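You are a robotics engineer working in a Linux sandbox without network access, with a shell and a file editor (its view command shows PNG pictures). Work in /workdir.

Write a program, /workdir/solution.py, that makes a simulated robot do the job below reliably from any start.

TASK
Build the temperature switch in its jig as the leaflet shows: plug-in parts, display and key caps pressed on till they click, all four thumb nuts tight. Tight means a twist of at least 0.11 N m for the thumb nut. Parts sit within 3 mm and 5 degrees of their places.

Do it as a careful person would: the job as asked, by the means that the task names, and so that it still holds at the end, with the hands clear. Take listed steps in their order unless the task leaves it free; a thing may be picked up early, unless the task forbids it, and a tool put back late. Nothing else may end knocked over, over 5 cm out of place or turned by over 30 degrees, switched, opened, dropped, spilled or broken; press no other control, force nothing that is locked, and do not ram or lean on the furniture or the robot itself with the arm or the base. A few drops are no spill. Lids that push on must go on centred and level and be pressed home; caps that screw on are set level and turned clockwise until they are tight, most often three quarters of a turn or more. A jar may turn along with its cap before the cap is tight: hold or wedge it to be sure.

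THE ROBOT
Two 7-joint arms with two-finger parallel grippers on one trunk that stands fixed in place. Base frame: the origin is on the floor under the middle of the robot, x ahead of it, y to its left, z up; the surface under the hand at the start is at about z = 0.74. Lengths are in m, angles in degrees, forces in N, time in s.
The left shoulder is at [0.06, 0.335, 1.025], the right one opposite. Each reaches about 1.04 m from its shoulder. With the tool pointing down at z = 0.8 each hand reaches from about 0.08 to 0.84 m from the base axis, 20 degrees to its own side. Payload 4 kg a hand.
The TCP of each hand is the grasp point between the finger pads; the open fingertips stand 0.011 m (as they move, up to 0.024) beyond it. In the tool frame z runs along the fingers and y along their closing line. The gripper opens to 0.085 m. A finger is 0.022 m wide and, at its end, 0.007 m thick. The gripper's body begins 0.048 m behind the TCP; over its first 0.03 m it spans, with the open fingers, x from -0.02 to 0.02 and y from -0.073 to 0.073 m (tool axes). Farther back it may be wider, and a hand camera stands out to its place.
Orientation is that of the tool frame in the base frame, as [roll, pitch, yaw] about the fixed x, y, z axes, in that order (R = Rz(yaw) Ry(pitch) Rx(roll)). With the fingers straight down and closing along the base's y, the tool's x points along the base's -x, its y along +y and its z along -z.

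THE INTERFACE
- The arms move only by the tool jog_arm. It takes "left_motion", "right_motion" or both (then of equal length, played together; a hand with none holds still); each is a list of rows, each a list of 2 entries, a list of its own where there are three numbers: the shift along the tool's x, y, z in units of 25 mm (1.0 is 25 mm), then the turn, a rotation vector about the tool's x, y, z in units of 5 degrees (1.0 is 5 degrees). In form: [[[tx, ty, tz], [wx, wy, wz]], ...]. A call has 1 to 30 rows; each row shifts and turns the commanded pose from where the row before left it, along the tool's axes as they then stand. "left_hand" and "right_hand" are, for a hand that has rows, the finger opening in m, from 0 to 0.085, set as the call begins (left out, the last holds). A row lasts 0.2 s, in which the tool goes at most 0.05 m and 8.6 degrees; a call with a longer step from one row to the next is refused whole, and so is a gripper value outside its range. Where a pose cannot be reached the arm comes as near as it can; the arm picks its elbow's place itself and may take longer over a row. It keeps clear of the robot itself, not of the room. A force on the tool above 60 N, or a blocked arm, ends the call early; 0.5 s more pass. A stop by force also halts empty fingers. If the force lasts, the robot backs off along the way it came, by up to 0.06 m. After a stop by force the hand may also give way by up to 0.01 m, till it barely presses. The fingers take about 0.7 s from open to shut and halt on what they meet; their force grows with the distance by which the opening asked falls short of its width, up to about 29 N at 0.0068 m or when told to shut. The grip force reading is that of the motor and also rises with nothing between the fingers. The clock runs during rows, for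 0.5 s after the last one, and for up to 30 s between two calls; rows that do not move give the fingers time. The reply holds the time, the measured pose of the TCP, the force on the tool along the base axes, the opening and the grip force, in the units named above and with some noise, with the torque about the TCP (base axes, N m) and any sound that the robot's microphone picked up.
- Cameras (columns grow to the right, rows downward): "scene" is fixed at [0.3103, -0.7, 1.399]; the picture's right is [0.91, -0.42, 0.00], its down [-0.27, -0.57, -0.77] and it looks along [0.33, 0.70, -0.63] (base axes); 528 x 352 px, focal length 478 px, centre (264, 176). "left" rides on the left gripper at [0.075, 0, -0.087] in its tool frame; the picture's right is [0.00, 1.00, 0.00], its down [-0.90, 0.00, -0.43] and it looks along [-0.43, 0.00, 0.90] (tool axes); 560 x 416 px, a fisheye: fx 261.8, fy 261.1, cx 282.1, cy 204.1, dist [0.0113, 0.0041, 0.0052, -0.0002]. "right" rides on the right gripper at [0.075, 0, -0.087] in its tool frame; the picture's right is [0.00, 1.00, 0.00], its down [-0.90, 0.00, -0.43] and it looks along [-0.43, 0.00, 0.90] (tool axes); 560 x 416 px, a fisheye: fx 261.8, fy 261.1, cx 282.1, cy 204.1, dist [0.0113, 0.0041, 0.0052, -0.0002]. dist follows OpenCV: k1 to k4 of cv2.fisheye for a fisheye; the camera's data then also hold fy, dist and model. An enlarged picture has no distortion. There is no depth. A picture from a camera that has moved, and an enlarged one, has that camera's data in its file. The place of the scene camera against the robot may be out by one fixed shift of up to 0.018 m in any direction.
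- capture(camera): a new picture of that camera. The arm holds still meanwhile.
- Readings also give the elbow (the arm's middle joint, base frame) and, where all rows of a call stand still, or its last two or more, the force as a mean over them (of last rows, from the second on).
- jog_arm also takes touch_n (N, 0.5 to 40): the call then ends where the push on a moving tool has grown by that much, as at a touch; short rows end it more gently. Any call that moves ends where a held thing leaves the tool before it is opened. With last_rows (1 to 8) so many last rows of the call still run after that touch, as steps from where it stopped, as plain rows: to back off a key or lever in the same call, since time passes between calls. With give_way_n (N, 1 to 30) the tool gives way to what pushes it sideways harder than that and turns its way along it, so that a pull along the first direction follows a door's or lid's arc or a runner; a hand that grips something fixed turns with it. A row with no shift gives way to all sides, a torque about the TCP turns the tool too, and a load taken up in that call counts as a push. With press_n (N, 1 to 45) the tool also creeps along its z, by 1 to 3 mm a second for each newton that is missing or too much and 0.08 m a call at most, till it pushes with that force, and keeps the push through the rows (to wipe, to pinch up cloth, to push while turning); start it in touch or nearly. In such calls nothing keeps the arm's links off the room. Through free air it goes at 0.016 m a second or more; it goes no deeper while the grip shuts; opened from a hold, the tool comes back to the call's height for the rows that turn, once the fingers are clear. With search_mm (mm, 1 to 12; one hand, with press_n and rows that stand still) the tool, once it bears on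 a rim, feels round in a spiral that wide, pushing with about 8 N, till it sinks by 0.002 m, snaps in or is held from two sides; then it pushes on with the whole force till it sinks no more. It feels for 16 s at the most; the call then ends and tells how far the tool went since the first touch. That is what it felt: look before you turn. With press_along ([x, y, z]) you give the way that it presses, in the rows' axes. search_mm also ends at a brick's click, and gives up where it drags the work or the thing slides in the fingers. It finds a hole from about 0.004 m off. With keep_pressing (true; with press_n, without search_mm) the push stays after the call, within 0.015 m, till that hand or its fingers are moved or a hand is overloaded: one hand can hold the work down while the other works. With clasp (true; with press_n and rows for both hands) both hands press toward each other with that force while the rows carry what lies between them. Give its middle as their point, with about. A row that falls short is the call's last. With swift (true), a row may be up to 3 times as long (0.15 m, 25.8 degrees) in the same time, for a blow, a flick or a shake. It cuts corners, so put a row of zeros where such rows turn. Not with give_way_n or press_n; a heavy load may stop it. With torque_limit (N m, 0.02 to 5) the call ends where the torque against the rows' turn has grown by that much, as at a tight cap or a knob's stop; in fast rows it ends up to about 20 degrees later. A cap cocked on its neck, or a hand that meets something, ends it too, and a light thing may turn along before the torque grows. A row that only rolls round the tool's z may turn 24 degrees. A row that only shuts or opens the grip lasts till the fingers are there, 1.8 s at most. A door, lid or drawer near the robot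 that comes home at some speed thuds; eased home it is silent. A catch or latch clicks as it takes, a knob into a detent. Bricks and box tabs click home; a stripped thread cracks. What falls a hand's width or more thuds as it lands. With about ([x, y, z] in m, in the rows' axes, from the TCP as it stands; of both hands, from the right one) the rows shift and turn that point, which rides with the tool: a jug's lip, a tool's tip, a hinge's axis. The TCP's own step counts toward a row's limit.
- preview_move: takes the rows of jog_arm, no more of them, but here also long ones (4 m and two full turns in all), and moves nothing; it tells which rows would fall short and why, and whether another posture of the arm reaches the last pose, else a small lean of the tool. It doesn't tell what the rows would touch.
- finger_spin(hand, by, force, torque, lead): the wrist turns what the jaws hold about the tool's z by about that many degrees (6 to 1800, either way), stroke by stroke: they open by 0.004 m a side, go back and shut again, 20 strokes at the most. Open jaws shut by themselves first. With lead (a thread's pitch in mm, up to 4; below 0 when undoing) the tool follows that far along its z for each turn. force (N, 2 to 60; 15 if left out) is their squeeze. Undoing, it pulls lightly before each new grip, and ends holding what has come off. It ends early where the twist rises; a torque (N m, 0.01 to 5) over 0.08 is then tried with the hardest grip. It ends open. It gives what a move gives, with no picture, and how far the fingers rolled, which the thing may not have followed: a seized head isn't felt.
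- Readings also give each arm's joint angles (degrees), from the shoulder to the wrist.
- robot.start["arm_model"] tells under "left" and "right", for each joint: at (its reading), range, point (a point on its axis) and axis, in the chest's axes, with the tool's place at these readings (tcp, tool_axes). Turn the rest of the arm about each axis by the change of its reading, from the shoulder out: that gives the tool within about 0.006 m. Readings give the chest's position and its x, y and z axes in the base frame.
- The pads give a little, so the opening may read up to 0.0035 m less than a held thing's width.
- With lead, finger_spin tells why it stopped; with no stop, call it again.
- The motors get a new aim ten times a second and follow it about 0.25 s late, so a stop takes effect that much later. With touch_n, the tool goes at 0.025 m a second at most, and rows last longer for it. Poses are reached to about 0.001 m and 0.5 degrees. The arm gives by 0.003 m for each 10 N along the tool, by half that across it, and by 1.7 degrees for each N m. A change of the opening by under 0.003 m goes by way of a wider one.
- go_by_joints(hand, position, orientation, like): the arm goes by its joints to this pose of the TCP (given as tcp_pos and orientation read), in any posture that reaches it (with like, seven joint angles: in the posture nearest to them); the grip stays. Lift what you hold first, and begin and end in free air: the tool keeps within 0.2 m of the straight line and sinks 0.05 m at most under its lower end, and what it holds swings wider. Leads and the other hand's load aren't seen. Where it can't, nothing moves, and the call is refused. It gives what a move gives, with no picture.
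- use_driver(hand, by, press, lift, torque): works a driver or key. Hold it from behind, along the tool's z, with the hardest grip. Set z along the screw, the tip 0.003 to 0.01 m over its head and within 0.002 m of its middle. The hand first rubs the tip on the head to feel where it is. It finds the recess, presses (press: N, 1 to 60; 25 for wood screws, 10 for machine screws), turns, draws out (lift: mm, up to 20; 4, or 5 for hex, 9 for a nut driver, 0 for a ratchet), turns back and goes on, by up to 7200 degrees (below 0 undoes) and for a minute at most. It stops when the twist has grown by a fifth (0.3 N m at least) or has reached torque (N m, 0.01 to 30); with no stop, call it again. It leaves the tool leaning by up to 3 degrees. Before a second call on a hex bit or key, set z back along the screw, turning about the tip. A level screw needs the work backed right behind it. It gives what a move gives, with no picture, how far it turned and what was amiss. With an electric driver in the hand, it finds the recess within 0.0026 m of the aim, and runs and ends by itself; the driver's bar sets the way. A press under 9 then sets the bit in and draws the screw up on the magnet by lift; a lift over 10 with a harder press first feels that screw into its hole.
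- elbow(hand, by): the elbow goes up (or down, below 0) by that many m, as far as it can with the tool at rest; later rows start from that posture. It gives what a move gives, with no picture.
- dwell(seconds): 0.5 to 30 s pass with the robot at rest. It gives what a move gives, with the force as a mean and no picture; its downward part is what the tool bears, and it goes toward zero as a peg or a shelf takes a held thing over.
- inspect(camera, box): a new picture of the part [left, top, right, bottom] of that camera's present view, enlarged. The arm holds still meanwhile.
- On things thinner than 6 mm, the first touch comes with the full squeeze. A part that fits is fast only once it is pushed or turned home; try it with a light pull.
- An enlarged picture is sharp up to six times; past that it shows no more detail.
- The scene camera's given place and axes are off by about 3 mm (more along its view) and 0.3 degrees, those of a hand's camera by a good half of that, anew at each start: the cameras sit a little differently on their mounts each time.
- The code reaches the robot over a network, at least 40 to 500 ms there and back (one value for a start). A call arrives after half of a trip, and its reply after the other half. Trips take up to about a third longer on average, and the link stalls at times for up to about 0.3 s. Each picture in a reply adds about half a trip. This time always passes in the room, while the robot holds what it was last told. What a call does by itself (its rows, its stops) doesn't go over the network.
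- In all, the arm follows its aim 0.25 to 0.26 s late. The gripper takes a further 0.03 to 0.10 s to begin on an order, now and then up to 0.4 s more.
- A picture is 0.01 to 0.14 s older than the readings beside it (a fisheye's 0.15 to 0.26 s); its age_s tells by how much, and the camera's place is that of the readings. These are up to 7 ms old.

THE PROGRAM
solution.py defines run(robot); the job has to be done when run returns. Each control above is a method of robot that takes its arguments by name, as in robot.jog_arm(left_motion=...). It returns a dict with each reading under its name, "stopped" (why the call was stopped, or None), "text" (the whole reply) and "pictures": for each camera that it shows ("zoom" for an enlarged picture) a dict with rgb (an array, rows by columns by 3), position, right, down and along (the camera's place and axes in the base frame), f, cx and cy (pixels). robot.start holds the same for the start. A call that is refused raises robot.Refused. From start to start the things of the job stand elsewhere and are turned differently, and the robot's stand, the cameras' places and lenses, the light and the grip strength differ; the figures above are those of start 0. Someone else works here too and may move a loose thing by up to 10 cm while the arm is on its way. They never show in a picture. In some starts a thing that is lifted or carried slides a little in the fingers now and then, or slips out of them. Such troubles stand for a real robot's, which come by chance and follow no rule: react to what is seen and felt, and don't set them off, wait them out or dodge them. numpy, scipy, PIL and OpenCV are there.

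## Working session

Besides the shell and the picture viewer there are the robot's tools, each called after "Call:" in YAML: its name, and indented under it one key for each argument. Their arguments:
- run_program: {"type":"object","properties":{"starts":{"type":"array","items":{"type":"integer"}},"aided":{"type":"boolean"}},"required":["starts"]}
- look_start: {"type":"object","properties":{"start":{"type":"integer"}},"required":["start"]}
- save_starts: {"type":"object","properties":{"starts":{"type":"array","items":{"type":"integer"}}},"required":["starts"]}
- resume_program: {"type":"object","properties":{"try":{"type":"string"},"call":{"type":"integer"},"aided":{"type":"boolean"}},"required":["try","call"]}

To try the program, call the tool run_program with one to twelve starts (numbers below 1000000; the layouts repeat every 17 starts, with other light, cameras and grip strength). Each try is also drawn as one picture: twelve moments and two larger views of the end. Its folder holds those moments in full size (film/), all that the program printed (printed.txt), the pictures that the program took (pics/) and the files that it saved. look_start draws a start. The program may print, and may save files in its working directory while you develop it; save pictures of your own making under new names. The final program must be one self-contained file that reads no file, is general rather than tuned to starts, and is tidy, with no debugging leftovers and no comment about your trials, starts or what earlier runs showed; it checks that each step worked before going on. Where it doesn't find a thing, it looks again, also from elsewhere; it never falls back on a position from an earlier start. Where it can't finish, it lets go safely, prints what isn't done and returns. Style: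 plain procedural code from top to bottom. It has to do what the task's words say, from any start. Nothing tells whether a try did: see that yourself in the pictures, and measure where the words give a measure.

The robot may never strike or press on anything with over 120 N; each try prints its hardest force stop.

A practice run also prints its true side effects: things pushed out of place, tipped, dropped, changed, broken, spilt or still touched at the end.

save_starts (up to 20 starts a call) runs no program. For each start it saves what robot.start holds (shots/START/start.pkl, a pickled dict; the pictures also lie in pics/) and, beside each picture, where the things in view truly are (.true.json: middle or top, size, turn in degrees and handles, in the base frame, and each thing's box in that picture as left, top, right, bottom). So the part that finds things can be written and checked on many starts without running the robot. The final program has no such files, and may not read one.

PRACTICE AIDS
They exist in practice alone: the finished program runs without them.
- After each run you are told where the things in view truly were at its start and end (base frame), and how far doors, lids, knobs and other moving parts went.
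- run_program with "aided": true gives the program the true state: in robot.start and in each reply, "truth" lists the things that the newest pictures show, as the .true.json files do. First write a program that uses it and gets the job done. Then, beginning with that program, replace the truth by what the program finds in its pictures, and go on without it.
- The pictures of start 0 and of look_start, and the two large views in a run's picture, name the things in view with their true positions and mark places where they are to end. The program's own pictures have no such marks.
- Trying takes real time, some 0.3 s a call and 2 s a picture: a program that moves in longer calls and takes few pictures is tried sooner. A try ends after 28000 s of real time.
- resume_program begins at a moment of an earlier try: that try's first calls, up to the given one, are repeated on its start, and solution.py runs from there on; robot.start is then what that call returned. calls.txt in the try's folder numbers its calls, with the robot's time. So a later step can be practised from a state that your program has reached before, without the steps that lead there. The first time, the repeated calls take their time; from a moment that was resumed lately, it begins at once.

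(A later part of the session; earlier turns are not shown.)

```bash
cd /workdir; cat src/a_*.py src/b_*.py
```

```text
"""Builds the temperature switch in its jig, step by step as the leaflet shows.

Lengths are in mm and angles in degrees. Poses are 4 x 4 matrices in the base frame. A part's own frame has its origin
in the middle of its foot, X along the case to the right, Y to the back and Z up.
"""
from itertools import product
from types import SimpleNamespace

import cv2
import numpy as np
from scipy.optimize import least_squares
from scipy.spatial.transform import Rotation

SIDE = {'left': 1, 'right': -1}
X, Y, Z = np.eye(3)
DOWN = np.diag([-1., 1., -1., 1.])
STILL = [[0, 0, 0], [0, 0, 0]]
UPPER_ARM, FOREARM, WRIST_TO_TCP, LONGEST_REACH = 420.8, 314.4, 309.5, 727
PARKED = np.array([430, 400, 1020])
S = SimpleNamespace()


# ---------------------------------------------------------------- poses

def unit(v):
    return v / np.maximum(np.linalg.norm(v, axis=-1, keepdims=True), 1e-9)


def shift(*v):
    pose = np.eye(4)
    pose[:3, 3] = np.hstack(v)
    return pose


def turn(rotation_vector):
    pose = np.eye(4)
    pose[:3, :3] = cv2.Rodrigues(np.radians(np.asarray(rotation_vector, float)))[0]
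    return pose


def inverse(pose):
    return np.linalg.inv(pose)


def carry(pose, points):
    return np.asarray(points, float) @ pose[:3, :3].T + pose[:3, 3]


def placed(position, pose):
    """The orientation of pose at another position."""
    return shift(position - pose[:3, 3]) @ pose


def rotation_of(pose):
    return np.degrees(Rotation.from_matrix(pose[:3, :3]).as_rotvec())


def angle_between(a, b):
    return np.degrees(np.arccos(np.clip(np.dot(unit(a), unit(b)), -1, 1)))


def swing(a, b):
    """The shortest rotation vector that takes direction a to direction b."""
    return unit(np.cross(a, b)) * angle_between(a, b)


def pointing_down(position, yaw):
    return shift(position) @ turn(Z * yaw) @ DOWN


# ---------------------------------------------------------------- arms

def tool(hand):
    pose = shift(np.array(S.reply[hand + '_tcp_pos']) * 1000)
    pose[:3, :3] = Rotation.from_euler('xyz', S.reply[hand + '_orientation'], degrees=True).as_matrix()
    return pose


def opening(hand):
    return S.reply[hand + '_opening'] * 1000


def tip_length(width):
    """How far the fingertips stand beyond the TCP at this opening."""
    return np.interp(width, [0, 24, 38, 51, 70, 85], [24.0, 23.9, 22.6, 20.6, 16.3, 11.0])


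def shoulder(hand):
    return np.array([60, 335 * SIDE[hand], 1025.])


def posture(hand, poses, swivel=30):
    """Distance from shoulder to wrist, bend of the wrist and roll of the hand, for one pose or a stack of them."""
    arm = poses[..., :3, 3] - WRIST_TO_TCP * poses[..., :3, 2] - shoulder(hand)
    reach = np.linalg.norm(arm, axis=-1, keepdims=True)
    along = arm / reach
    across = unit(np.cross(Z, along))
    outward = np.cos(np.radians(swivel)) * np.cross(along, across) + np.sin(np.radians(swivel)) * SIDE[hand] * across
    part = np.minimum((reach ** 2 + UPPER_ARM ** 2 - FOREARM ** 2) / (2 * reach), UPPER_ARM)
    forearm = unit(arm - part * along - np.sqrt(UPPER_ARM ** 2 - part ** 2) * outward)
    x, y, z = np.einsum('...ij,...i->j...', poses[..., :3, :3], forearm)
    return reach[..., 0], np.degrees(np.arccos(z)), -np.degrees(np.arctan2(SIDE[hand] * y, x))


def reachable(hand, poses):
    """Whether the arm gets there clear of its joint limits, the trunk and the other hand, wherever it puts its elbow."""
    x, y, _ = np.moveaxis(poses[..., :3, 3] - WRIST_TO_TCP * poses[..., :3, 2], -1, 0)
    good = (x > 290) & (SIDE[hand] * y > -260) & (np.hypot(x - PARKED[0], SIDE[hand] * y + PARKED[1]) > 230)
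    for swivel in (10, 60):
        reach, bend, roll = posture(hand, poses, swivel)
        good = good & (reach < LONGEST_REACH) & (reach > 420) & (bend > 22) & (bend < 110) & (abs(roll) < 158)
    return good


def lean_and_yaw(pose):
    lean = swing(-Z, pose[:3, 2])
    upright = turn(-lean) @ pose
    return lean, np.degrees(np.arctan2(-upright[1, 0], -upright[0, 0]))


def rows_between(hand, start, goal, step):
    """Rows of jog_arm along a straight line, easing in and out; the hand rolls the way round that its last joint allows."""
    (lean, yaw), (goal_lean, goal_yaw) = lean_and_yaw(start), lean_and_yaw(goal)
    way, roll = goal[:3, 3] - start[:3, 3], (goal_yaw - yaw + 180) % 360 - 180
    if abs(roll) > 25:
        by_joint = SIDE[hand] * (posture(hand, start)[2] - posture(hand, goal)[2])
        roll += 360 * round((by_joint - roll) / 360)
    size = max(np.linalg.norm(way) / step, (abs(roll) + np.linalg.norm(goal_lean - lean)) / 8.3)
    if size < 1e-4:
        return []
    count = int(size) + 3 if size > 0.1 else 1
    pace = np.minimum(np.minimum(np.arange(count) + 1, count - np.arange(count)), 3)
    rows, last = [], start
    for t in np.cumsum(pace) / pace.sum():
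        pose = shift(start[:3, 3] + way * t) @ turn(lean + (goal_lean - lean) * t) @ turn(Z * (yaw + roll * t)) @ DOWN
        change, last = inverse(last) @ pose, pose
        rows.append([(change[:3, 3] / 25).tolist(), (rotation_of(change) / 5).tolist()])
    return rows


def jog(hand, rows, width=None, **options):
    """Plays the rows and tells whether they ran to their end."""
    if width is not None:
        options[hand + '_hand'] = float(np.clip(width, 0, 85)) / 1000
    for first in range(0, len(rows), 30):
        S.reply = S.robot.jog_arm(**{hand + '_motion': rows[first:first + 30]}, **options)
        S.clicked |= any(sound in str(S.reply.get('heard')) for sound in ('snap', 'click'))
        if S.reply['stopped']:
            break
    if S.reply['stopped'] or 'press_n' in options:
        S.aim[hand] = tool(hand)
    return not S.reply['stopped']


def move(hand, *goals, step=45, rest=1, width=None, **options):
    """Goes through the poses in straight lines and tells whether the last one was reached."""
    rows, last = [], S.aim[hand]
    for goal in goals:
        rows, last = rows + rows_between(hand, last, goal, step), goal
    if not jog(hand, rows + [STILL] * rest, width, **options):
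        return False
    error = inverse(last) @ tool(hand)
    arrived = np.linalg.norm(error[:3, 3]) < 6 and np.linalg.norm(rotation_of(error)) < 3
    S.aim[hand] = last @ shift(0.3 * error[:3, 3]) @ turn(0.3 * rotation_of(error)) if arrived else tool(hand)
    return arrived


def settle(hand, goal, within):
    """Corrects the sideways error that the joints' friction leaves."""
    for _ in range(6):
        error = (inverse(goal) @ tool(hand))[:2, 3]
        if np.linalg.norm(error) < within or not move(hand, goal @ shift(-0.3 * error, 0), rest=2):
            return


def above(pose, hang=25):
    """Backed off steeply till a load that hangs that far under the TCP clears the studs."""
    aside = -pose[:2, 2] / max(-pose[2, 2], 2 * np.linalg.norm(pose[:2, 2]))
    return shift(np.array([*aside, 1]) * max(0, S.mat + 66 + hang - pose[2, 3])) @ pose


def hang_of(pose):
    if S.held is None:
        return 25
    return max(25, pose[2, 3] - carry(pose @ S.held.pose, corners_of(S.held.part))[:, 2].min())


def drawn_in(hand, pose):
    """Drawn toward the robot till it is within reach and the hand can turn there, clear of leaflet and bins."""
    for _ in range(40):
        if posture(hand, pose)[0] < LONGEST_REACH and (map_at(S.wall_distance, pose[:3, 3]) > 85 or pose[2, 3] > S.mat + 200):
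            break
        pose = shift(5 * unit(np.array([500, 100 * SIDE[hand]]) - pose[:2, 3]), 0) @ pose
    return pose


def park(hand):
    """Takes the hand out of the way, by the arm's joints if straight lines don't get it there."""
    start = above(S.aim[hand])
    high = placed(np.maximum(drawn_in(hand, start)[:3, 3], [0, -1000, S.mat + 170]), start)
    rest = pointing_down(PARKED * [1, SIDE[hand], 1], 90 * SIDE[hand])
    if move(hand, start, high, rest) or S.reply['stopped'] and move(hand, above(S.aim[hand]), high, rest):
        return
    try:
        S.reply = S.robot.go_by_joints(hand=hand, position=(rest[:3, 3] / 1000).tolist(), like=S.robot.start[hand + '_joint angles'],
                                       orientation=Rotation.from_matrix(rest[:3, :3]).as_euler('xyz', degrees=True).tolist())
    except S.robot.Refused:
        print('The', hand, 'arm cannot get out of the way.')
    S.aim[hand] = tool(hand)


def travel(hand, goal, **options):
    """Up, across and down to the goal. An arm that falls short tries once more from its resting posture."""
    for again in (False, True):
        if again:
            park(hand)
        start, end = (above(pose, hang_of(pose)) for pose in (S.aim[hand], goal))
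        arrived = move(hand, start, drawn_in(hand, start), drawn_in(hand, end), end, goal, **options)
        if arrived or S.reply['stopped']:
            break
    return arrived


def take_turn(hand):
    """Only one hand at a time is over the table."""
    if S.working not in (hand, None):
        park(S.working)
    S.working = hand


# ---------------------------------------------------------------- shapes of the parts
# An edge sample is a row: point, direction, the normals of the two faces that meet there, radius of the rounding, length.

SQUARE = ((-1, -1), (1, -1), (1, 1), (-1, 1))


def line(start, end, normal_a=Z, normal_b=Z, radius=0.0):
    start, end = np.array(start, float), np.array(end, float)
    length = np.linalg.norm(end - start)
    count = int(np.clip(length / 1.2, 2, 14))
    return [[*(start + (end - start) * (i + 0.5) / count), *unit(end - start), *normal_a, *normal_b, radius, length / count]
            for i in range(count)]


def ring(x, y, z, diameter, normal=Z, rounding=None):
    """A printed circle or a hole; with a rounding, the rim of a cylinder."""
    count = int(np.clip(diameter * 2.6, 8, 28))
    inset = rounding or 0
    spokes = [np.array([np.cos(a), np.sin(a), 0]) for a in np.arange(count) * 2 * np.pi / count]
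    return [[*([x, y, z] + spoke * (diameter / 2 - inset) - normal * inset), *np.cross(Z, spoke), *normal,
             *(spoke if rounding else normal), inset, np.pi * diameter / count] for spoke in spokes]


def polygon(corners, normal=Z):
    return [row for a, b in zip(corners, corners[1:] + corners[:1]) for row in line(a, b, normal, normal)]


def rectangle(x, y, z, length, width, normal=Z):
    return polygon([(x + i * length / 2, y + j * width / 2, z) for i, j in SQUARE], normal)


def stroke(z, *points):
    """Both sides of a printed line."""
    rows = []
        a, b = np.array([*a, z]), np.array([*b, z])
        aside = 0.36 * unit(np.cross(Z, b - a))
        rows += line(a + aside, b + aside) + line(a - aside, b - aside)
    return rows


def shaft(x, y, low, high, diameter):
    """The two sides of a cylinder, wherever it is seen from."""
    return line((x, y, low), (x, y, high), 0 * Z, 0 * Z, diameter / 2) + line((x, y, high), (x, y, low), 0 * Z, 0 * Z, diameter / 2)


def block(size, rounding=0.5):
    half, rows = np.array(size) / 2 - rounding, []
    for (along, a, b), i, j in product(((X, Y, Z), (Y, Z, X), (Z, X, Y)), (1, -1), (1, -1)):
        middle = Z * size[2] / 2 + (i * a + j * b) * half
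        rows += line(middle - along * half, middle + along * half, i * a, j * b, rounding)
    return rows


def cylinder(size, rounding=0.5):
    return shaft(0, 0, rounding, size[2] - rounding, size[0]) + ring(0, 0, size[2], size[0], Z, rounding) + ring(0, 0, 0, size[0], -Z, rounding)


def model(colour, area, size, shape, marks=(), rounding=0.5, **traits):
    """area: of its patch of colour from above. tips: height of the fingertips over its foot when it is fitted.
    spots: points and their colours. either_way: may be fitted turned end for end. reversible: also upside down.
    raised: heights over the ground at which to look for its foot."""
    usual = dict(colour=colour, area=area, size=np.array(size, float), round=shape is cylinder, large=size[0] > 100,
                 edges=np.array((shape(size, rounding) if shape else []) + list(marks)),
                 spots=[(np.array(size) * (0.25 * i, 0.25 * j, 0.6), colour) for i, j in SQUARE],
                 either_way=shape is cylinder, reversible=False, raised=(0,))
    return SimpleNamespace(**{**usual, **traits})


def corners_of(part):
    return np.array(list(product((-0.5, 0.5), (-0.5, 0.5), (0, 1)))) * part.size


def middle_of(part, pose):
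    return carry(pose, Z * part.size[2] / 2)


def at_each(places, make):
    return [row for x, y in places for row in make(x, y)]


STUDS = [(52, 20.5), (-52, -20.5), (-52, 20.5), (52, -20.5)]
STUD_TOP = 46.15
KEYS = {'green': (34, -11.5), 'yellow': (34, 11.5), 'blue': (-34, -11.5), 'red': (-34, 11.5)}
BOARD = (rectangle(0, 0, 1.6, 115.8, 50.85) + rectangle(0, 0, 0, 115.8, 50.85, -Z)
         + at_each(STUDS, lambda x, y: ring(x, y, 1.6, 5.25) + ring(x, y, 0, 5.25, -Z)))

MODELS = {
    'jig': model('dark', 7500, (144.7, 79.8, STUD_TOP), None,
                 rectangle(0, 0, -1.6, 144.7, 79.8) + polygon([(-8.7, -13.85, 0.4), (0, -24.6, 0.4), (8.7, -13.85, 0.4)])
                 + at_each(STUDS, lambda x, y: shaft(x, y, 8, 44, 4) + ring(x, y, STUD_TOP, 1.9)),
                 spots=[((0, -18, 0), 'white'), ((0, 18, 0), 'dark'), ((0, 35, -2), 'wood')], raised=(3, 6, 9)),
    'studs': model(None, 0, (108, 45, STUD_TOP), None, at_each(STUDS, lambda x, y: shaft(x, y, 32, 44, 4) + ring(x, y, STUD_TOP, 1.9))),
    'power board': model('green', 6300, (115.8, 50.85, 1.6), None,
                         BOARD + rectangle(-35, 0, 6.55, 20.35, 23.85) + rectangle(-11, 0, 6.55, 10.45, 23.85)
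                         + ring(11, 0, 6.55, 17.35) + rectangle(35, 0, 6.55, 16.9, 24.85),
                         spots=[((30 * i, 19 * j, 1.6), 'green') for i, j in SQUARE], tips=-2.5, raised=(0, 9, 12)),
    'display board': model('red', 6300, (115.8, 50.85, 1.6), None,
                           BOARD + rectangle(0, 0, 5.8, 48.65, 28.7)
                           + at_each(KEYS.values(), lambda x, y: rectangle(x, y, 4.9, 10.95, 10.95)),
                           spots=[((x + 3.8 * i, y + 3.8 * j, 4.9), colour) for colour, (x, y) in KEYS.items() for i, j in SQUARE],
                           tips=-2.5, raised=(0, 9, 12)),
    'cover': model('dark', 10500, (124, 59, 41.05), block,
                   rectangle(0, 0, 41.1, 51.4, 31.5) + at_each(STUDS, lambda x, y: ring(x, y, 41.05, 4.75))
                   + at_each(KEYS.values(), lambda x, y: ring(x, y, 41.1, 17.8) + ring(x, y, 41.1, 14.1)),
                   spots=[((x + 5.65 * i, y + 5.65 * j, 41), colour) for colour, (x, y) in KEYS.items() for i, j in SQUARE],
                   tips=24),
    'connector': model('green', 390, (11.8, 20, 15.9), block,
                       ring(0, 5, 16.05, 3.6) + ring(0, -5, 16.05, 3.6)
                       + at_each(SQUARE, lambda x, y: polygon([(6 * x, 5 * y + 1.8 * i, 9.65 + 2 * j) for i, j in SQUARE], x * X)),
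                       0.7, tips=7, either_way=True),
    'buzzer': model('dark', 190, (11.9, 11.9, 15), cylinder, ring(0, 0, 15, 2.5), 0.75, tips=7),
    'fuse': model('orange', 160, (5.7, 19, 18), block, rectangle(0, 6, 18, 1.45, 2.85) + rectangle(0, -6, 18, 1.45, 2.85),
                  1, tips=7.5, either_way=True),
    'relay': model('blue', 400, (15.3, 18.9, 16.7), block,
                   stroke(16.7, (-3.65, 1.6), (-3.65, -1.3)) + stroke(16.7, (-4.9, -1.65), (0.45, -1.65))
                   + stroke(16.7, (-1.7, -1.2), (-0.05, 0.6), (-0.8, 1.4)) + stroke(16.7, (2.45, 1.55), (3.7, -1.7), (5.05, 1.55)),
                   0.9, tips=7),
    'pillar': model('white', 90, (10, 10, 22), cylinder, ring(0, 0, 22, 4.6) + ring(0, 0, 0, 4.6, -Z), 0.05,
                    spots=[((0, 0, 11), 'pale')], tips=12, reversible=True),
    'display': model('blue', 800, (44, 24, 11.55), block, rectangle(0, 0, 11.55, 39.05, 19), 0.4, tips=5.7, either_way=True),
    'nut': model('yellow', 205, (15, 15, 11), None,
                 shaft(0, 0, 3, 11, 14.65) + ring(0, 0, 11, 14.65, Z, 0.05) + ring(0, 0, 3, 14.65, -Z, 0.05) + ring(0, 0, 11, 4.25)
                 + ring(0, 0, 0, 9.6, -Z) + ring(0, 0, 0, 4.25, -Z), tips=6, round=True, either_way=True),
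    **{colour + ' cap': model(colour, 145, (10.8, 10.8, 11.85), cylinder, ring(0, 0, 0, 4, -Z), 0.7, tips=3) for colour in KEYS},
}


def seat(name, host, x, y, z, entry, closing=0, rests=0):
    """A part's place on its host. entry: how far over that place it first meets the host. closing: turn of the grip.
    rests: how far over that place it comes to rest before it is screwed down."""
    return SimpleNamespace(name=name, host=host, offset=shift(x, y, z) @ turn(Z * closing), entry=entry, rests=rests, clicks=host != 'studs')


LEAFLET = [
    seat('power board', 'studs', 0, 0, 5, STUD_TOP - 5),
    *[seat(name, 'power board', x, 0, 1.6, 5.1) for name, x in (('connector', 35), ('buzzer', 11), ('fuse', -11), ('relay', -35))],
    *[seat('pillar', 'studs', x, y, 6.6, STUD_TOP - 6.6, 45 * np.sign(x * y)) for x, y in STUDS],
    seat('display board', 'studs', 0, 0, 28.6, STUD_TOP - 28.6),
    *[seat(colour + ' cap', 'display board', x, y, 5.4, 4) for colour, (x, y) in KEYS.items()],
    seat('display', 'display board', 0, 0, 1.6, 4.2),
    seat('cover', 'studs', 0, 0, 0, STUD_TOP),
    *[seat('nut', 'studs', x, y, 41, STUD_TOP - 41, 45 * np.sign(x * y), 4) for x, y in STUDS],
]
```

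```bash
cd /workdir; cat src/c_*.py src/d_*.py
```

```text
# ---------------------------------------------------------------- pictures

def stated_camera(picture):
    camera = shift(np.array(picture['position']) * 1000)
    camera[:3, :3] = Rotation.from_matrix(np.array([picture['right'], picture['down'], picture['along']]).T).as_matrix()
    return camera


def view_of(hand, picture):
    """The camera's place is reckoned from the tool's, so that what a hand sees and where it goes agree."""
    camera = placed((tool(hand) @ S.camera_on_tool[hand])[:3, 3], stated_camera(picture))
    tones = np.log(cv2.GaussianBlur(picture['rgb'].astype(np.float32), (0, 0), 0.9) + 12)
    return SimpleNamespace(hand=hand, camera=camera, f=picture['f'], centre=np.array([picture['cx'], picture['cy']]) - 0.5, tones=tones)


def look(hand, point, radius):
    """An enlarged picture of what lies within radius of the point."""
    ray = carry(inverse(tool(hand) @ S.camera_on_tool[hand]), point)
    middle = np.array([282, 204]) + 262 * np.radians(angle_between(Z, ray)) * unit(ray[:2])
    half = max(46, 262 * np.arctan(radius / np.linalg.norm(ray)))
    middle = np.clip(middle, 10, [550, 406])
    box = np.clip([*(middle - half), *(middle + half)], 0, [560, 416, 560, 416])
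    return view_of(hand, S.robot.inspect(camera=hand, box=[int(v) for v in box])['pictures']['zoom'])


def camera_of(view):
    return view.camera @ S.mount[view.hand]


def pixels(view, points, to_camera=None):
    seen = carry(inverse(camera_of(view)) if to_camera is None else to_camera, points)
    return view.centre + view.f * seen[..., :2] / np.maximum(seen[..., 2:], 1)


def sample(view, places):
    places = places.astype(np.float32)
    return cv2.remap(view.tones, places[..., 0], places[..., 1], cv2.INTER_LINEAR, borderMode=cv2.BORDER_REPLICATE)


def in_picture(view, places):
    return ((places > 3) & (places < np.array(view.tones.shape[1::-1]) - 4)).all(-1)


def from_above(view, corner, shape, cell):
    """The picture on a level grid that starts at corner (rows along x, columns along y), and where it has content."""
    rows, columns = np.indices(shape)
    places = pixels(view, corner + cell * np.stack([rows, columns, 0 * rows], -1))
    blur = 0.4 * cell * view.f / (camera_of(view)[2, 3] - corner[2])
    soft = SimpleNamespace(tones=cv2.GaussianBlur(view.tones, (0, 0), max(blur, 0.3)))
    return sample(soft, places), in_picture(view, places)


def onto_level(view, points, z):
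    """Where the camera's rays through the points meet the level z."""
    eye = camera_of(view)[:3, 3]
    return eye + (points - eye) * ((z - eye[2]) / (points[..., 2:] - eye[2]))


def colours(hand, tones, ground_light):
    """Masks of the colours that matter, with the camera's colour cast taken out."""
    red, blue = np.moveaxis(tones[..., ::2] - tones[..., 1:2] - S.cast[hand], -1, 0)
    light = tones.mean(-1) - ground_light
    grey = np.hypot(red, blue) < 0.11
    return {'blue': (blue - red > 0.28) & (blue > 0.11),
            'green': (red + blue < -0.14) & (red < -0.08),
            'red': (red > 0.27) & (blue > -0.45 * red),
            'orange': (red > 0.33) & (blue <= -0.45 * red) & (blue > -2.2 * red),
            'yellow': (blue < np.where(light > 0.25, -0.1, -0.38)) & (red > -0.08) & (blue <= -2.2 * red),
            'white': grey & (light > 0.14),
            'dark': (np.hypot(red, blue) < 0.17) & (light < -0.42),
            'dim': (np.hypot(red, blue) < 0.14) & (cv2.medianBlur(light.astype(np.float32), 5) < 0.02),
            'grey': grey,
            'pale': (np.hypot(red, blue) < 0.3) & (light > -1),
            'wood': (red > 0.09) & (red < 0.36) & (abs(blue + 1.3 * red) < 0.11)}


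# ---------------------------------------------------------------- fitting a shape to pictures

def outline(part, pose, view):
    """The edges that the camera can see: points and directions in the part's frame, and their lengths as seen."""
    point, direction, normal_a, normal_b, radius, length = np.split(part.edges, [3, 6, 9, 12, 13], axis=1)
    ray = unit(carry(inverse(pose), camera_of(view)[:3, 3]) - point)
    facing_a, facing_b = (ray * normal_a).sum(1), (ray * normal_b).sum(1)
    across, outward = np.cross(direction, ray), unit(normal_a + normal_b)
    smooth = ~outward.any(1)
    side = np.where((across * outward).sum(1) < 0, -1, 1)[:, None]
    outward = np.where((smooth | (facing_a * facing_b < 0))[:, None], side * unit(across), outward)
    seen = smooth | (np.maximum(facing_a, facing_b) > 0.15)
    return (point + radius * outward)[seen], direction[seen], (length[:, 0] * np.linalg.norm(across, axis=1))[seen]


def edge_maps(view, corner, count, cell):
    """How clearly an edge runs through each cell of a level grid, for eight directions."""
    tones, inside = from_above(view, corner, (count, count), cell)
    along_x, along_y = np.gradient(tones, axis=(0, 1))
    slopes = [np.linalg.norm(np.cos(a) * along_y - np.sin(a) * along_x, axis=2) for a in np.arange(8) * np.pi / 8]
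    maps = []
    for k, slope in enumerate(slopes):
        sharp = np.maximum(slope - np.maximum(slopes[k - 4], cv2.GaussianBlur(slope, (0, 0), 3)), 0) ** 2
        maps.append(np.where(inside, cv2.dilate(sharp / (sharp + 0.025 ** 2), np.ones((3, 3))) - 0.4, 0).astype(np.float32))
    return maps


def search(part, views, guesses, span):
    """Slides each guess up to span along x and y to where the pictures show its edges best. Best first."""
    cell = max(0.4, part.size.max() / 110)
    middle = np.mean([middle_of(part, pose) for pose in guesses], axis=0)
    steps, margin = int(span / cell), int((0.6 * np.linalg.norm(part.size) + 15) / cell)
    corner = middle - (steps + margin) * cell * (X + Y)
    maps = [edge_maps(view, corner, 2 * (steps + margin) + 1, cell) for view in views]
    results = []
    for pose in guesses:
        score = np.zeros((2 * steps + 1, 2 * steps + 1), np.float32)
        for view, edges in zip(views, maps):
            points, directions, lengths = outline(part, pose, view)
            start, end = (onto_level(view, carry(pose, p), middle[2]) for p in (points, points + 0.1 * directions))
            kinds = np.round(np.arctan2(*(end - start).T[1::-1]) * 8 / np.pi).astype(int) % 8
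            cells = np.clip(np.round((start - corner)[:, :2] / cell).astype(int) - steps, 0, 2 * margin)
            for kind, (i, j), length in zip(kinds.tolist(), cells.tolist(), lengths.tolist()):
                score += length * edges[kind][i:i + len(score), j:j + len(score)]
        best = np.array(np.unravel_index(np.argmax(score), score.shape))
        results.append((score.max(), shift((best - steps) * cell, 0) @ pose))
    return sorted(results, key=lambda result: -result[0])


def match_edges(part, pose, view, reach):
    """Looks across each edge of the model, up to reach, for the nearest clear edge in the picture."""
    points, directions, lengths = outline(part, pose, view)
    places = pixels(view, carry(pose, points))
    along = unit(pixels(view, carry(pose, points + 0.1 * directions)) - places)
    across = along[:, ::-1] * [-1, 1]
    scale = view.f / np.linalg.norm(camera_of(view)[:3, 3] - middle_of(part, pose))
    width = max(reach * scale, 1.5)
    offsets = np.arange(-round(2 * width) - 3, round(2 * width) + 4) / 2
    profile = sum(sample(view, (places + along * t)[:, None] + across[:, None] * offsets[:, None]) for t in (-2, 0, 2)) / 3
    slope, offsets = np.linalg.norm(profile[:, 2:] - profile[:, :-2], axis=2), offsets[2:-2]
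    before, here, after = slope[:, :-2], slope[:, 1:-1], slope[:, 2:]
    clear = here ** 2 / (here ** 2 + 0.02 ** 2) * ((here >= before) & (here > after))
    pick = np.arange(len(points)), np.argmax(clear * here ** 0.5 * np.exp(-(offsets / width) ** 2), axis=1)
    bend = np.minimum((before - 2 * here + after)[pick], -1e-6)
    offset = offsets[pick[1]] + np.clip(0.25 * (before - after)[pick] / bend, -0.25, 0.25)
    lengths = lengths * in_picture(view, places)
    return SimpleNamespace(points=points, found=places + across * offset[:, None], across=across, scale=scale,
                           lengths=lengths, clear=clear[pick], error=offset / scale)


def nudge(part, pose, change):
    """The pose shifted along the part's axes and turned about its middle."""
    return pose @ shift(Z * part.size[2] / 2 + change[:3]) @ turn(change[3:6]) @ shift(-Z * part.size[2] / 2)


FREE, LEVEL, FLAT = (9, 9, 9, 20, 20, 20), (9, 9, 9, 0, 0, 20), (9, 9, 0, 0, 0, 20)


def fit(part, views, pose, freedom=FREE, reaches=(1.5, 0.8, 0.4, 0.3), calibrate=False):
    """The pose that lays the model's edges on those of the pictures. With calibrate, corrects the cameras' mounts too."""
    hands = list(SIDE) if calibrate else []
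    spread = np.hstack([freedom] + [(3, 3, 3, 0.4, 0.4, 0.4)] * len(hands))

    def apply(x):
        change = (x * spread).reshape(-1, 6)
        return nudge(part, start, change[0]), {**S.mount, **{h: shift(c[:3]) @ turn(c[3:]) for h, c in zip(hands, change[1:])}}

    def misfit(x):
        trial, mounts = apply(x)
        errors = [((pixels(v, m.points, inverse(v.camera @ mounts[v.hand]) @ trial) - m.found) * m.across).sum(1) / m.scale
                  for v, m in zip(views, matches)]
        return np.concatenate(errors)

    start, x = pose, np.zeros(len(spread))
    for reach in reaches:
        matches = [match_edges(part, pose, view, reach) for view in views]
        trust = np.concatenate([m.clear * np.minimum(m.lengths, 2) for m in matches])
        slopes = np.array([misfit(x + 1e-3 * step) - misfit(x - 1e-3 * step) for step in np.eye(len(x))]).T / 2e-3
        for _ in range(4):
            errors = misfit(x)
            weighted = slopes.T * trust / (1 + (errors / (0.3 * reach)) ** 2) / 0.3 ** 2
            x = x - np.linalg.solve(weighted @ slopes + np.eye(len(x)), weighted @ errors + x)
        pose, S.mount = apply(x)
    return pose


def agreement(part, views, pose):
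    """Length of the model's edges that the pictures show, and length of all that should be seen."""
    matches = [match_edges(part, pose, view, 0.4) for view in views]
    return (sum(m.lengths @ (m.clear * np.exp(-(m.error / max(0.3, 1.2 / m.scale)) ** 2)) for m in matches),
            sum(m.lengths.sum() for m in matches) + 1e-6)


def share_seen(part, views, pose):
    return np.divide(*agreement(part, views, pose))


def has_colours(part, views, pose):
    """The largest share of the part's spots that show their colour in one picture."""
    shares = []
    for view in views:
        tones = sample(view, pixels(view, carry(pose, [point for point, _ in part.spots]))[None])[0]
        masks = colours(view.hand, tones, np.percentile(view.tones[::8, ::8].mean(2), 65))
        shares.append(np.mean([masks[colour][i] for i, (_, colour) in enumerate(part.spots)]))
    return max(shares)


def resting_poses(part, place, levels, lying):
    """The ways in which the part may rest at this place: upright, or else on any other face."""
    faces = [0 * X]
    if lying:
        faces = [X * 90, X * 180] if part.round else [X * 90, X * -90, Y * 90, Y * -90, X * 180]
    poses = []
    for face, level in product(faces, levels):
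        height = abs(turn(face)[2, :3]) @ part.size / 2
        yaws = [0] if part.round and face[0] != 90 else np.arange(0, 360, 6 if part.size.max() < 30 else 4)
        poses += [shift(place[:2], level + height) @ turn(Z * yaw) @ turn(face) @ shift(-Z * part.size[2] / 2) for yaw in yaws]
    return poses


def best_fit(part, views, guesses, span, freedom=FREE):
    """Refines the best few guesses, each also turned end for end. Gives merit, share of edges seen and pose."""
    tried, results = [], []
    for _, pose in search(part, views, guesses, span):
        if len(tried) < 5 and all(abs(pose - other)[:3, :3].max() > 0.3 or abs(pose - other).max() > 3 for other in tried):
            tried.append(pose)
            pose = fit(part, views, pose, freedom, np.array([5, 3.5, 2, 1, 0.8]) * max(0.4, part.size.max() / 150))
            for flip in [0 * Z] + ([] if part.round else [Z * 180]) + ([X * 180, Y * 180] if freedom == FREE and not part.large else []):
                twin = fit(part, views, nudge(part, pose, np.hstack([0 * Z, flip])), freedom, (0.4, 0.3))
                shown, expected = agreement(part, views, twin)
                if has_colours(part, views, twin) >= 0.5:
                    results.append((shown - 0.4 * expected, shown / expected, twin))
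    return max(results, key=lambda result: result[0], default=(-np.inf, 0, guesses[0]))


# ---------------------------------------------------------------- survey of the table

MAP_CORNER, MAP_SHAPE, UNSEEN = np.array([300., -580.]), (700, 1160), 55
MAT_THICKNESS, BASE_OVER_MAT = 11, 6
BLOB_COLOURS = ('blue', 'green', 'red', 'orange', 'yellow', 'white', 'dark', 'wood')


def disc(radius):
    return cv2.getStructuringElement(cv2.MORPH_ELLIPSE, (2 * radius + 1, 2 * radius + 1))


def opened(mask, radius):
    return cv2.morphologyEx(mask.astype(np.uint8), cv2.MORPH_OPEN, disc(radius))


def painted(heights, points, value):
    """Raises the map to value within the convex outline of the points."""
    hull = cv2.convexHull(np.round((points[:, :2] - MAP_CORNER)[:, ::-1] * 16).astype(np.int32))
    return np.maximum(heights, cv2.fillConvexPoly(np.zeros_like(heights), hull, float(value), shift=4))


def map_at(grid, points):
    cells = np.clip(np.round(points[..., :2] - MAP_CORNER).astype(int), 0, np.array(MAP_SHAPE) - 1)
    return grid[cells[..., 0], cells[..., 1]]


def overview(offset=(0, 0)):
    """Eight pictures that cover the table between them."""
    views = []
    for hand in sorted(SIDE, key=lambda h: h != S.working):
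        take_turn(hand)
        for y in (70 + offset[1], 300 + offset[1]):
            travel(hand, pointing_down([650 + offset[0], SIDE[hand] * (y + 75), 1010], 90 * SIDE[hand]), width=85, rest=3)
            views += [look(hand, [x, SIDE[hand] * (y + 40), S.mat], 158) for x in (540, 765)]
    return views


def chart(views):
    """Finds the mat, the tall things beside it and the patches of colour that may be parts."""
    flats = [from_above(view, np.array([*MAP_CORNER, S.mat]), MAP_SHAPE, 1) for view in views]
    for hand in SIDE:
        tones = np.vstack([flat[inside][::7] for view, (flat, inside) in zip(views, flats) if view.hand == hand])
        chroma = tones[:, ::2] - tones[:, 1:2]
        S.cast[hand] = np.median(chroma[abs(chroma[:, 0] - chroma[:, 1]) < 0.2], axis=0)
    seen = np.any([inside for _, inside in flats], axis=0)
    plain, wood = seen.copy(), np.zeros_like(seen)
    for view, (flat, inside) in zip(views, flats):
        masks = colours(view.hand, flat, 0)
        smooth = np.hypot(*np.gradient(flat.mean(2))) < 0.035
        plain &= ~inside | masks['grey'] & smooth
        wood |= inside & masks['wood']
    _, labels, stats, _ = cv2.connectedComponentsWithStats(opened(plain, 3))
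    plain = labels == 1 + np.argmax(stats[1:, cv2.CC_STAT_AREA])
    centre, size, angle = cv2.minAreaRect(np.argwhere(plain).astype(np.float32))
    rim = cv2.boxPoints((centre, np.array(size) + 7, angle)) + MAP_CORNER
    S.on_mat = painted(np.zeros(MAP_SHAPE, np.float32), rim, 1) > 0
    S.blobs, pale = [], np.zeros_like(seen)
    for view, (flat, inside) in zip(views, flats):
        known = (plain & inside).astype(np.float32)
        light = flat.mean(2)
        weight, total = (cv2.blur(cv2.blur(image, (45, 45)), (45, 45)) for image in (known, known * light))
        usual = (known * light).sum() / max(known.sum(), 1)
        masks = colours(view.hand, flat, (total + 0.02 * usual) / (weight + 0.02))
        ground = inside & (masks['wood'] | S.on_mat & masks['grey'] & ~masks['dark'])
        masks['wood'] = masks['wood'] & (cv2.erode(S.on_mat.astype(np.uint8), disc(7)) > 0)
        pale |= inside & ~masks['dark']
        S.blobs += [blob for colour in BLOB_COLOURS for blob in blobs_in(view, masks[colour] & inside, ground, inside, colour)]
        shining = opened(sharply_outlined(flat) & masks['dim'], 4) & inside
        S.blobs += [blob for blob in blobs_in(view, shining, ground, inside, 'dark') if likeness(MODELS['buzzer'], blob) > 0.68]
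    S.blobs.sort(key=lambda blob: blob.slant)
    S.blobs = [blob for i, blob in enumerate(S.blobs) if not any(
        other.colour == blob.colour and other.view is not blob.view and other.area > 0.5 * blob.area
        and np.linalg.norm(other.place - blob.place) < 3 + 0.7 * other.area ** 0.5 for other in S.blobs[:i])]
    walls = opened(seen & ~wood & ~S.on_mat & pale, 6)
    _, labels, stats, _ = cv2.connectedComponentsWithStats(walls)
    walls = cv2.morphologyEx(walls & (stats[labels, cv2.CC_STAT_AREA] > 4000), cv2.MORPH_CLOSE, disc(20))
    S.wall_distance = cv2.distanceTransform(1 - walls, cv2.DIST_L2, 5) - cv2.distanceTransform(walls, cv2.DIST_L2, 5)
    S.chart_is_new = True


def sharply_outlined(flat):
    """All but the large smooth areas. Unlike shadows, things have a sharp outline."""
    smooth = np.linalg.norm(np.gradient(flat, axis=(0, 1)), axis=(0, 3)) < 0.075
    _, labels, stats, _ = cv2.connectedComponentsWithStats(smooth.astype(np.uint8), connectivity=4)
    return ~smooth | (stats[labels, cv2.CC_STAT_AREA] < 400)


def blobs_in(view, mask, ground, inside, colour):
    """Patches of the mask that have mat or table round most of them."""
    mask = opened(cv2.morphologyEx(mask.astype(np.uint8), cv2.MORPH_CLOSE, disc(1)), 1)
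    blobs = []
    for contour in cv2.findContours(mask, cv2.RETR_EXTERNAL, cv2.CHAIN_APPROX_NONE)[0]:
        hull = cv2.convexHull(contour)[:, 0, ::-1].astype(float)
        area, middle = cv2.contourArea(cv2.convexHull(contour)) + len(contour) / 2, contour[:, 0, ::-1].mean(0)
        edge = contour[:, 0, ::-1] + 0.0
        around = [edge + unit(edge - middle) * distance + MAP_CORNER for distance in (4, 8, 12)]
        if not (100 if colour == 'dark' else 10) < area < 18000 or max(map_at(ground, ring_).mean() for ring_ in around) < 0.55:
            continue
        height = S.mat + {'white': 20, 'wood': 3}.get(colour, 9)
        points = onto_level(view, np.column_stack([hull + MAP_CORNER, np.full(len(hull), S.mat)]), height)
        place = onto_level(view, np.array([*(middle + MAP_CORNER), S.mat]), height)
        slant = angle_between(Z, camera_of(view)[:3, 3] - place) + 90 * (not map_at(inside, around[0]).all())
        blobs.append(SimpleNamespace(colour=colour, place=place, points=points, area=area, slant=slant, view=view))
    return blobs


def likeness(part, blob):
    """The share of the edges of the upright part that the patch's picture shows."""
    if part.large or blob.view is None:
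        return 0.7
    return best_fit(part, [blob.view], resting_poses(part, blob.place, [map_at(ground_heights(), blob.place)], False), 7, FLAT)[1]


def covers(part, pose, point, margin):
    """Whether the point lies within the part's outline, as seen from above."""
    hull = cv2.convexHull(carry(pose, corners_of(part))[:, :2].astype(np.float32))
    return cv2.pointPolygonTest(hull, (float(point[0]), float(point[1])), True) > -margin


def on_jig(point, margin=0):
    return S.jig is not None and covers(MODELS['jig'], S.jig, point, margin)


def forget(part, pose):
    """Strikes the patches that belong to this part from the chart."""
    S.blobs = [blob for blob in S.blobs if not (covers(part, pose, blob.place, 5) and blob.area < 4 * part.area)]


def remember(part, pose):
    points = carry(pose, corners_of(part))
    S.blobs.append(SimpleNamespace(colour=part.colour, place=middle_of(part, pose), points=points, area=part.area, view=None))


def ground_heights():
    return np.where(S.on_mat, S.mat, S.mat - MAT_THICKNESS).astype(np.float32)


def obstacle_heights():
    """The height of whatever stands on each square mm."""
    heights = ground_heights() + 3.5 * np.clip(-S.wall_distance, 0, 80)
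    heights[:, :UNSEEN] = heights[:, -UNSEEN:] = S.mat + 120
    for blob in S.blobs:
        if not on_jig(blob.place):
            tall = 8 if blob.colour == 'wood' else 50 if blob.colour == 'dark' and blob.area > 2000 else 21
            heights = painted(heights, blob.points, S.mat + tall)
    heights = painted(heights, carry(S.jig, corners_of(MODELS['jig'])), S.jig[2, 3])
    for points in S.left_behind:
        heights = painted(heights, points, points[:, 2].max())
    for x, y in STUDS:
        heights = painted(heights, carry(S.hosts['studs'], [(x + 2 * i, y + 2 * j, 0) for i, j in SQUARE]), S.jig[2, 3] + STUD_TOP)
    for part, pose in S.built:
        points = carry(pose, corners_of(part))
        heights = painted(heights, points, points[:, 2].max())
    return heights
```

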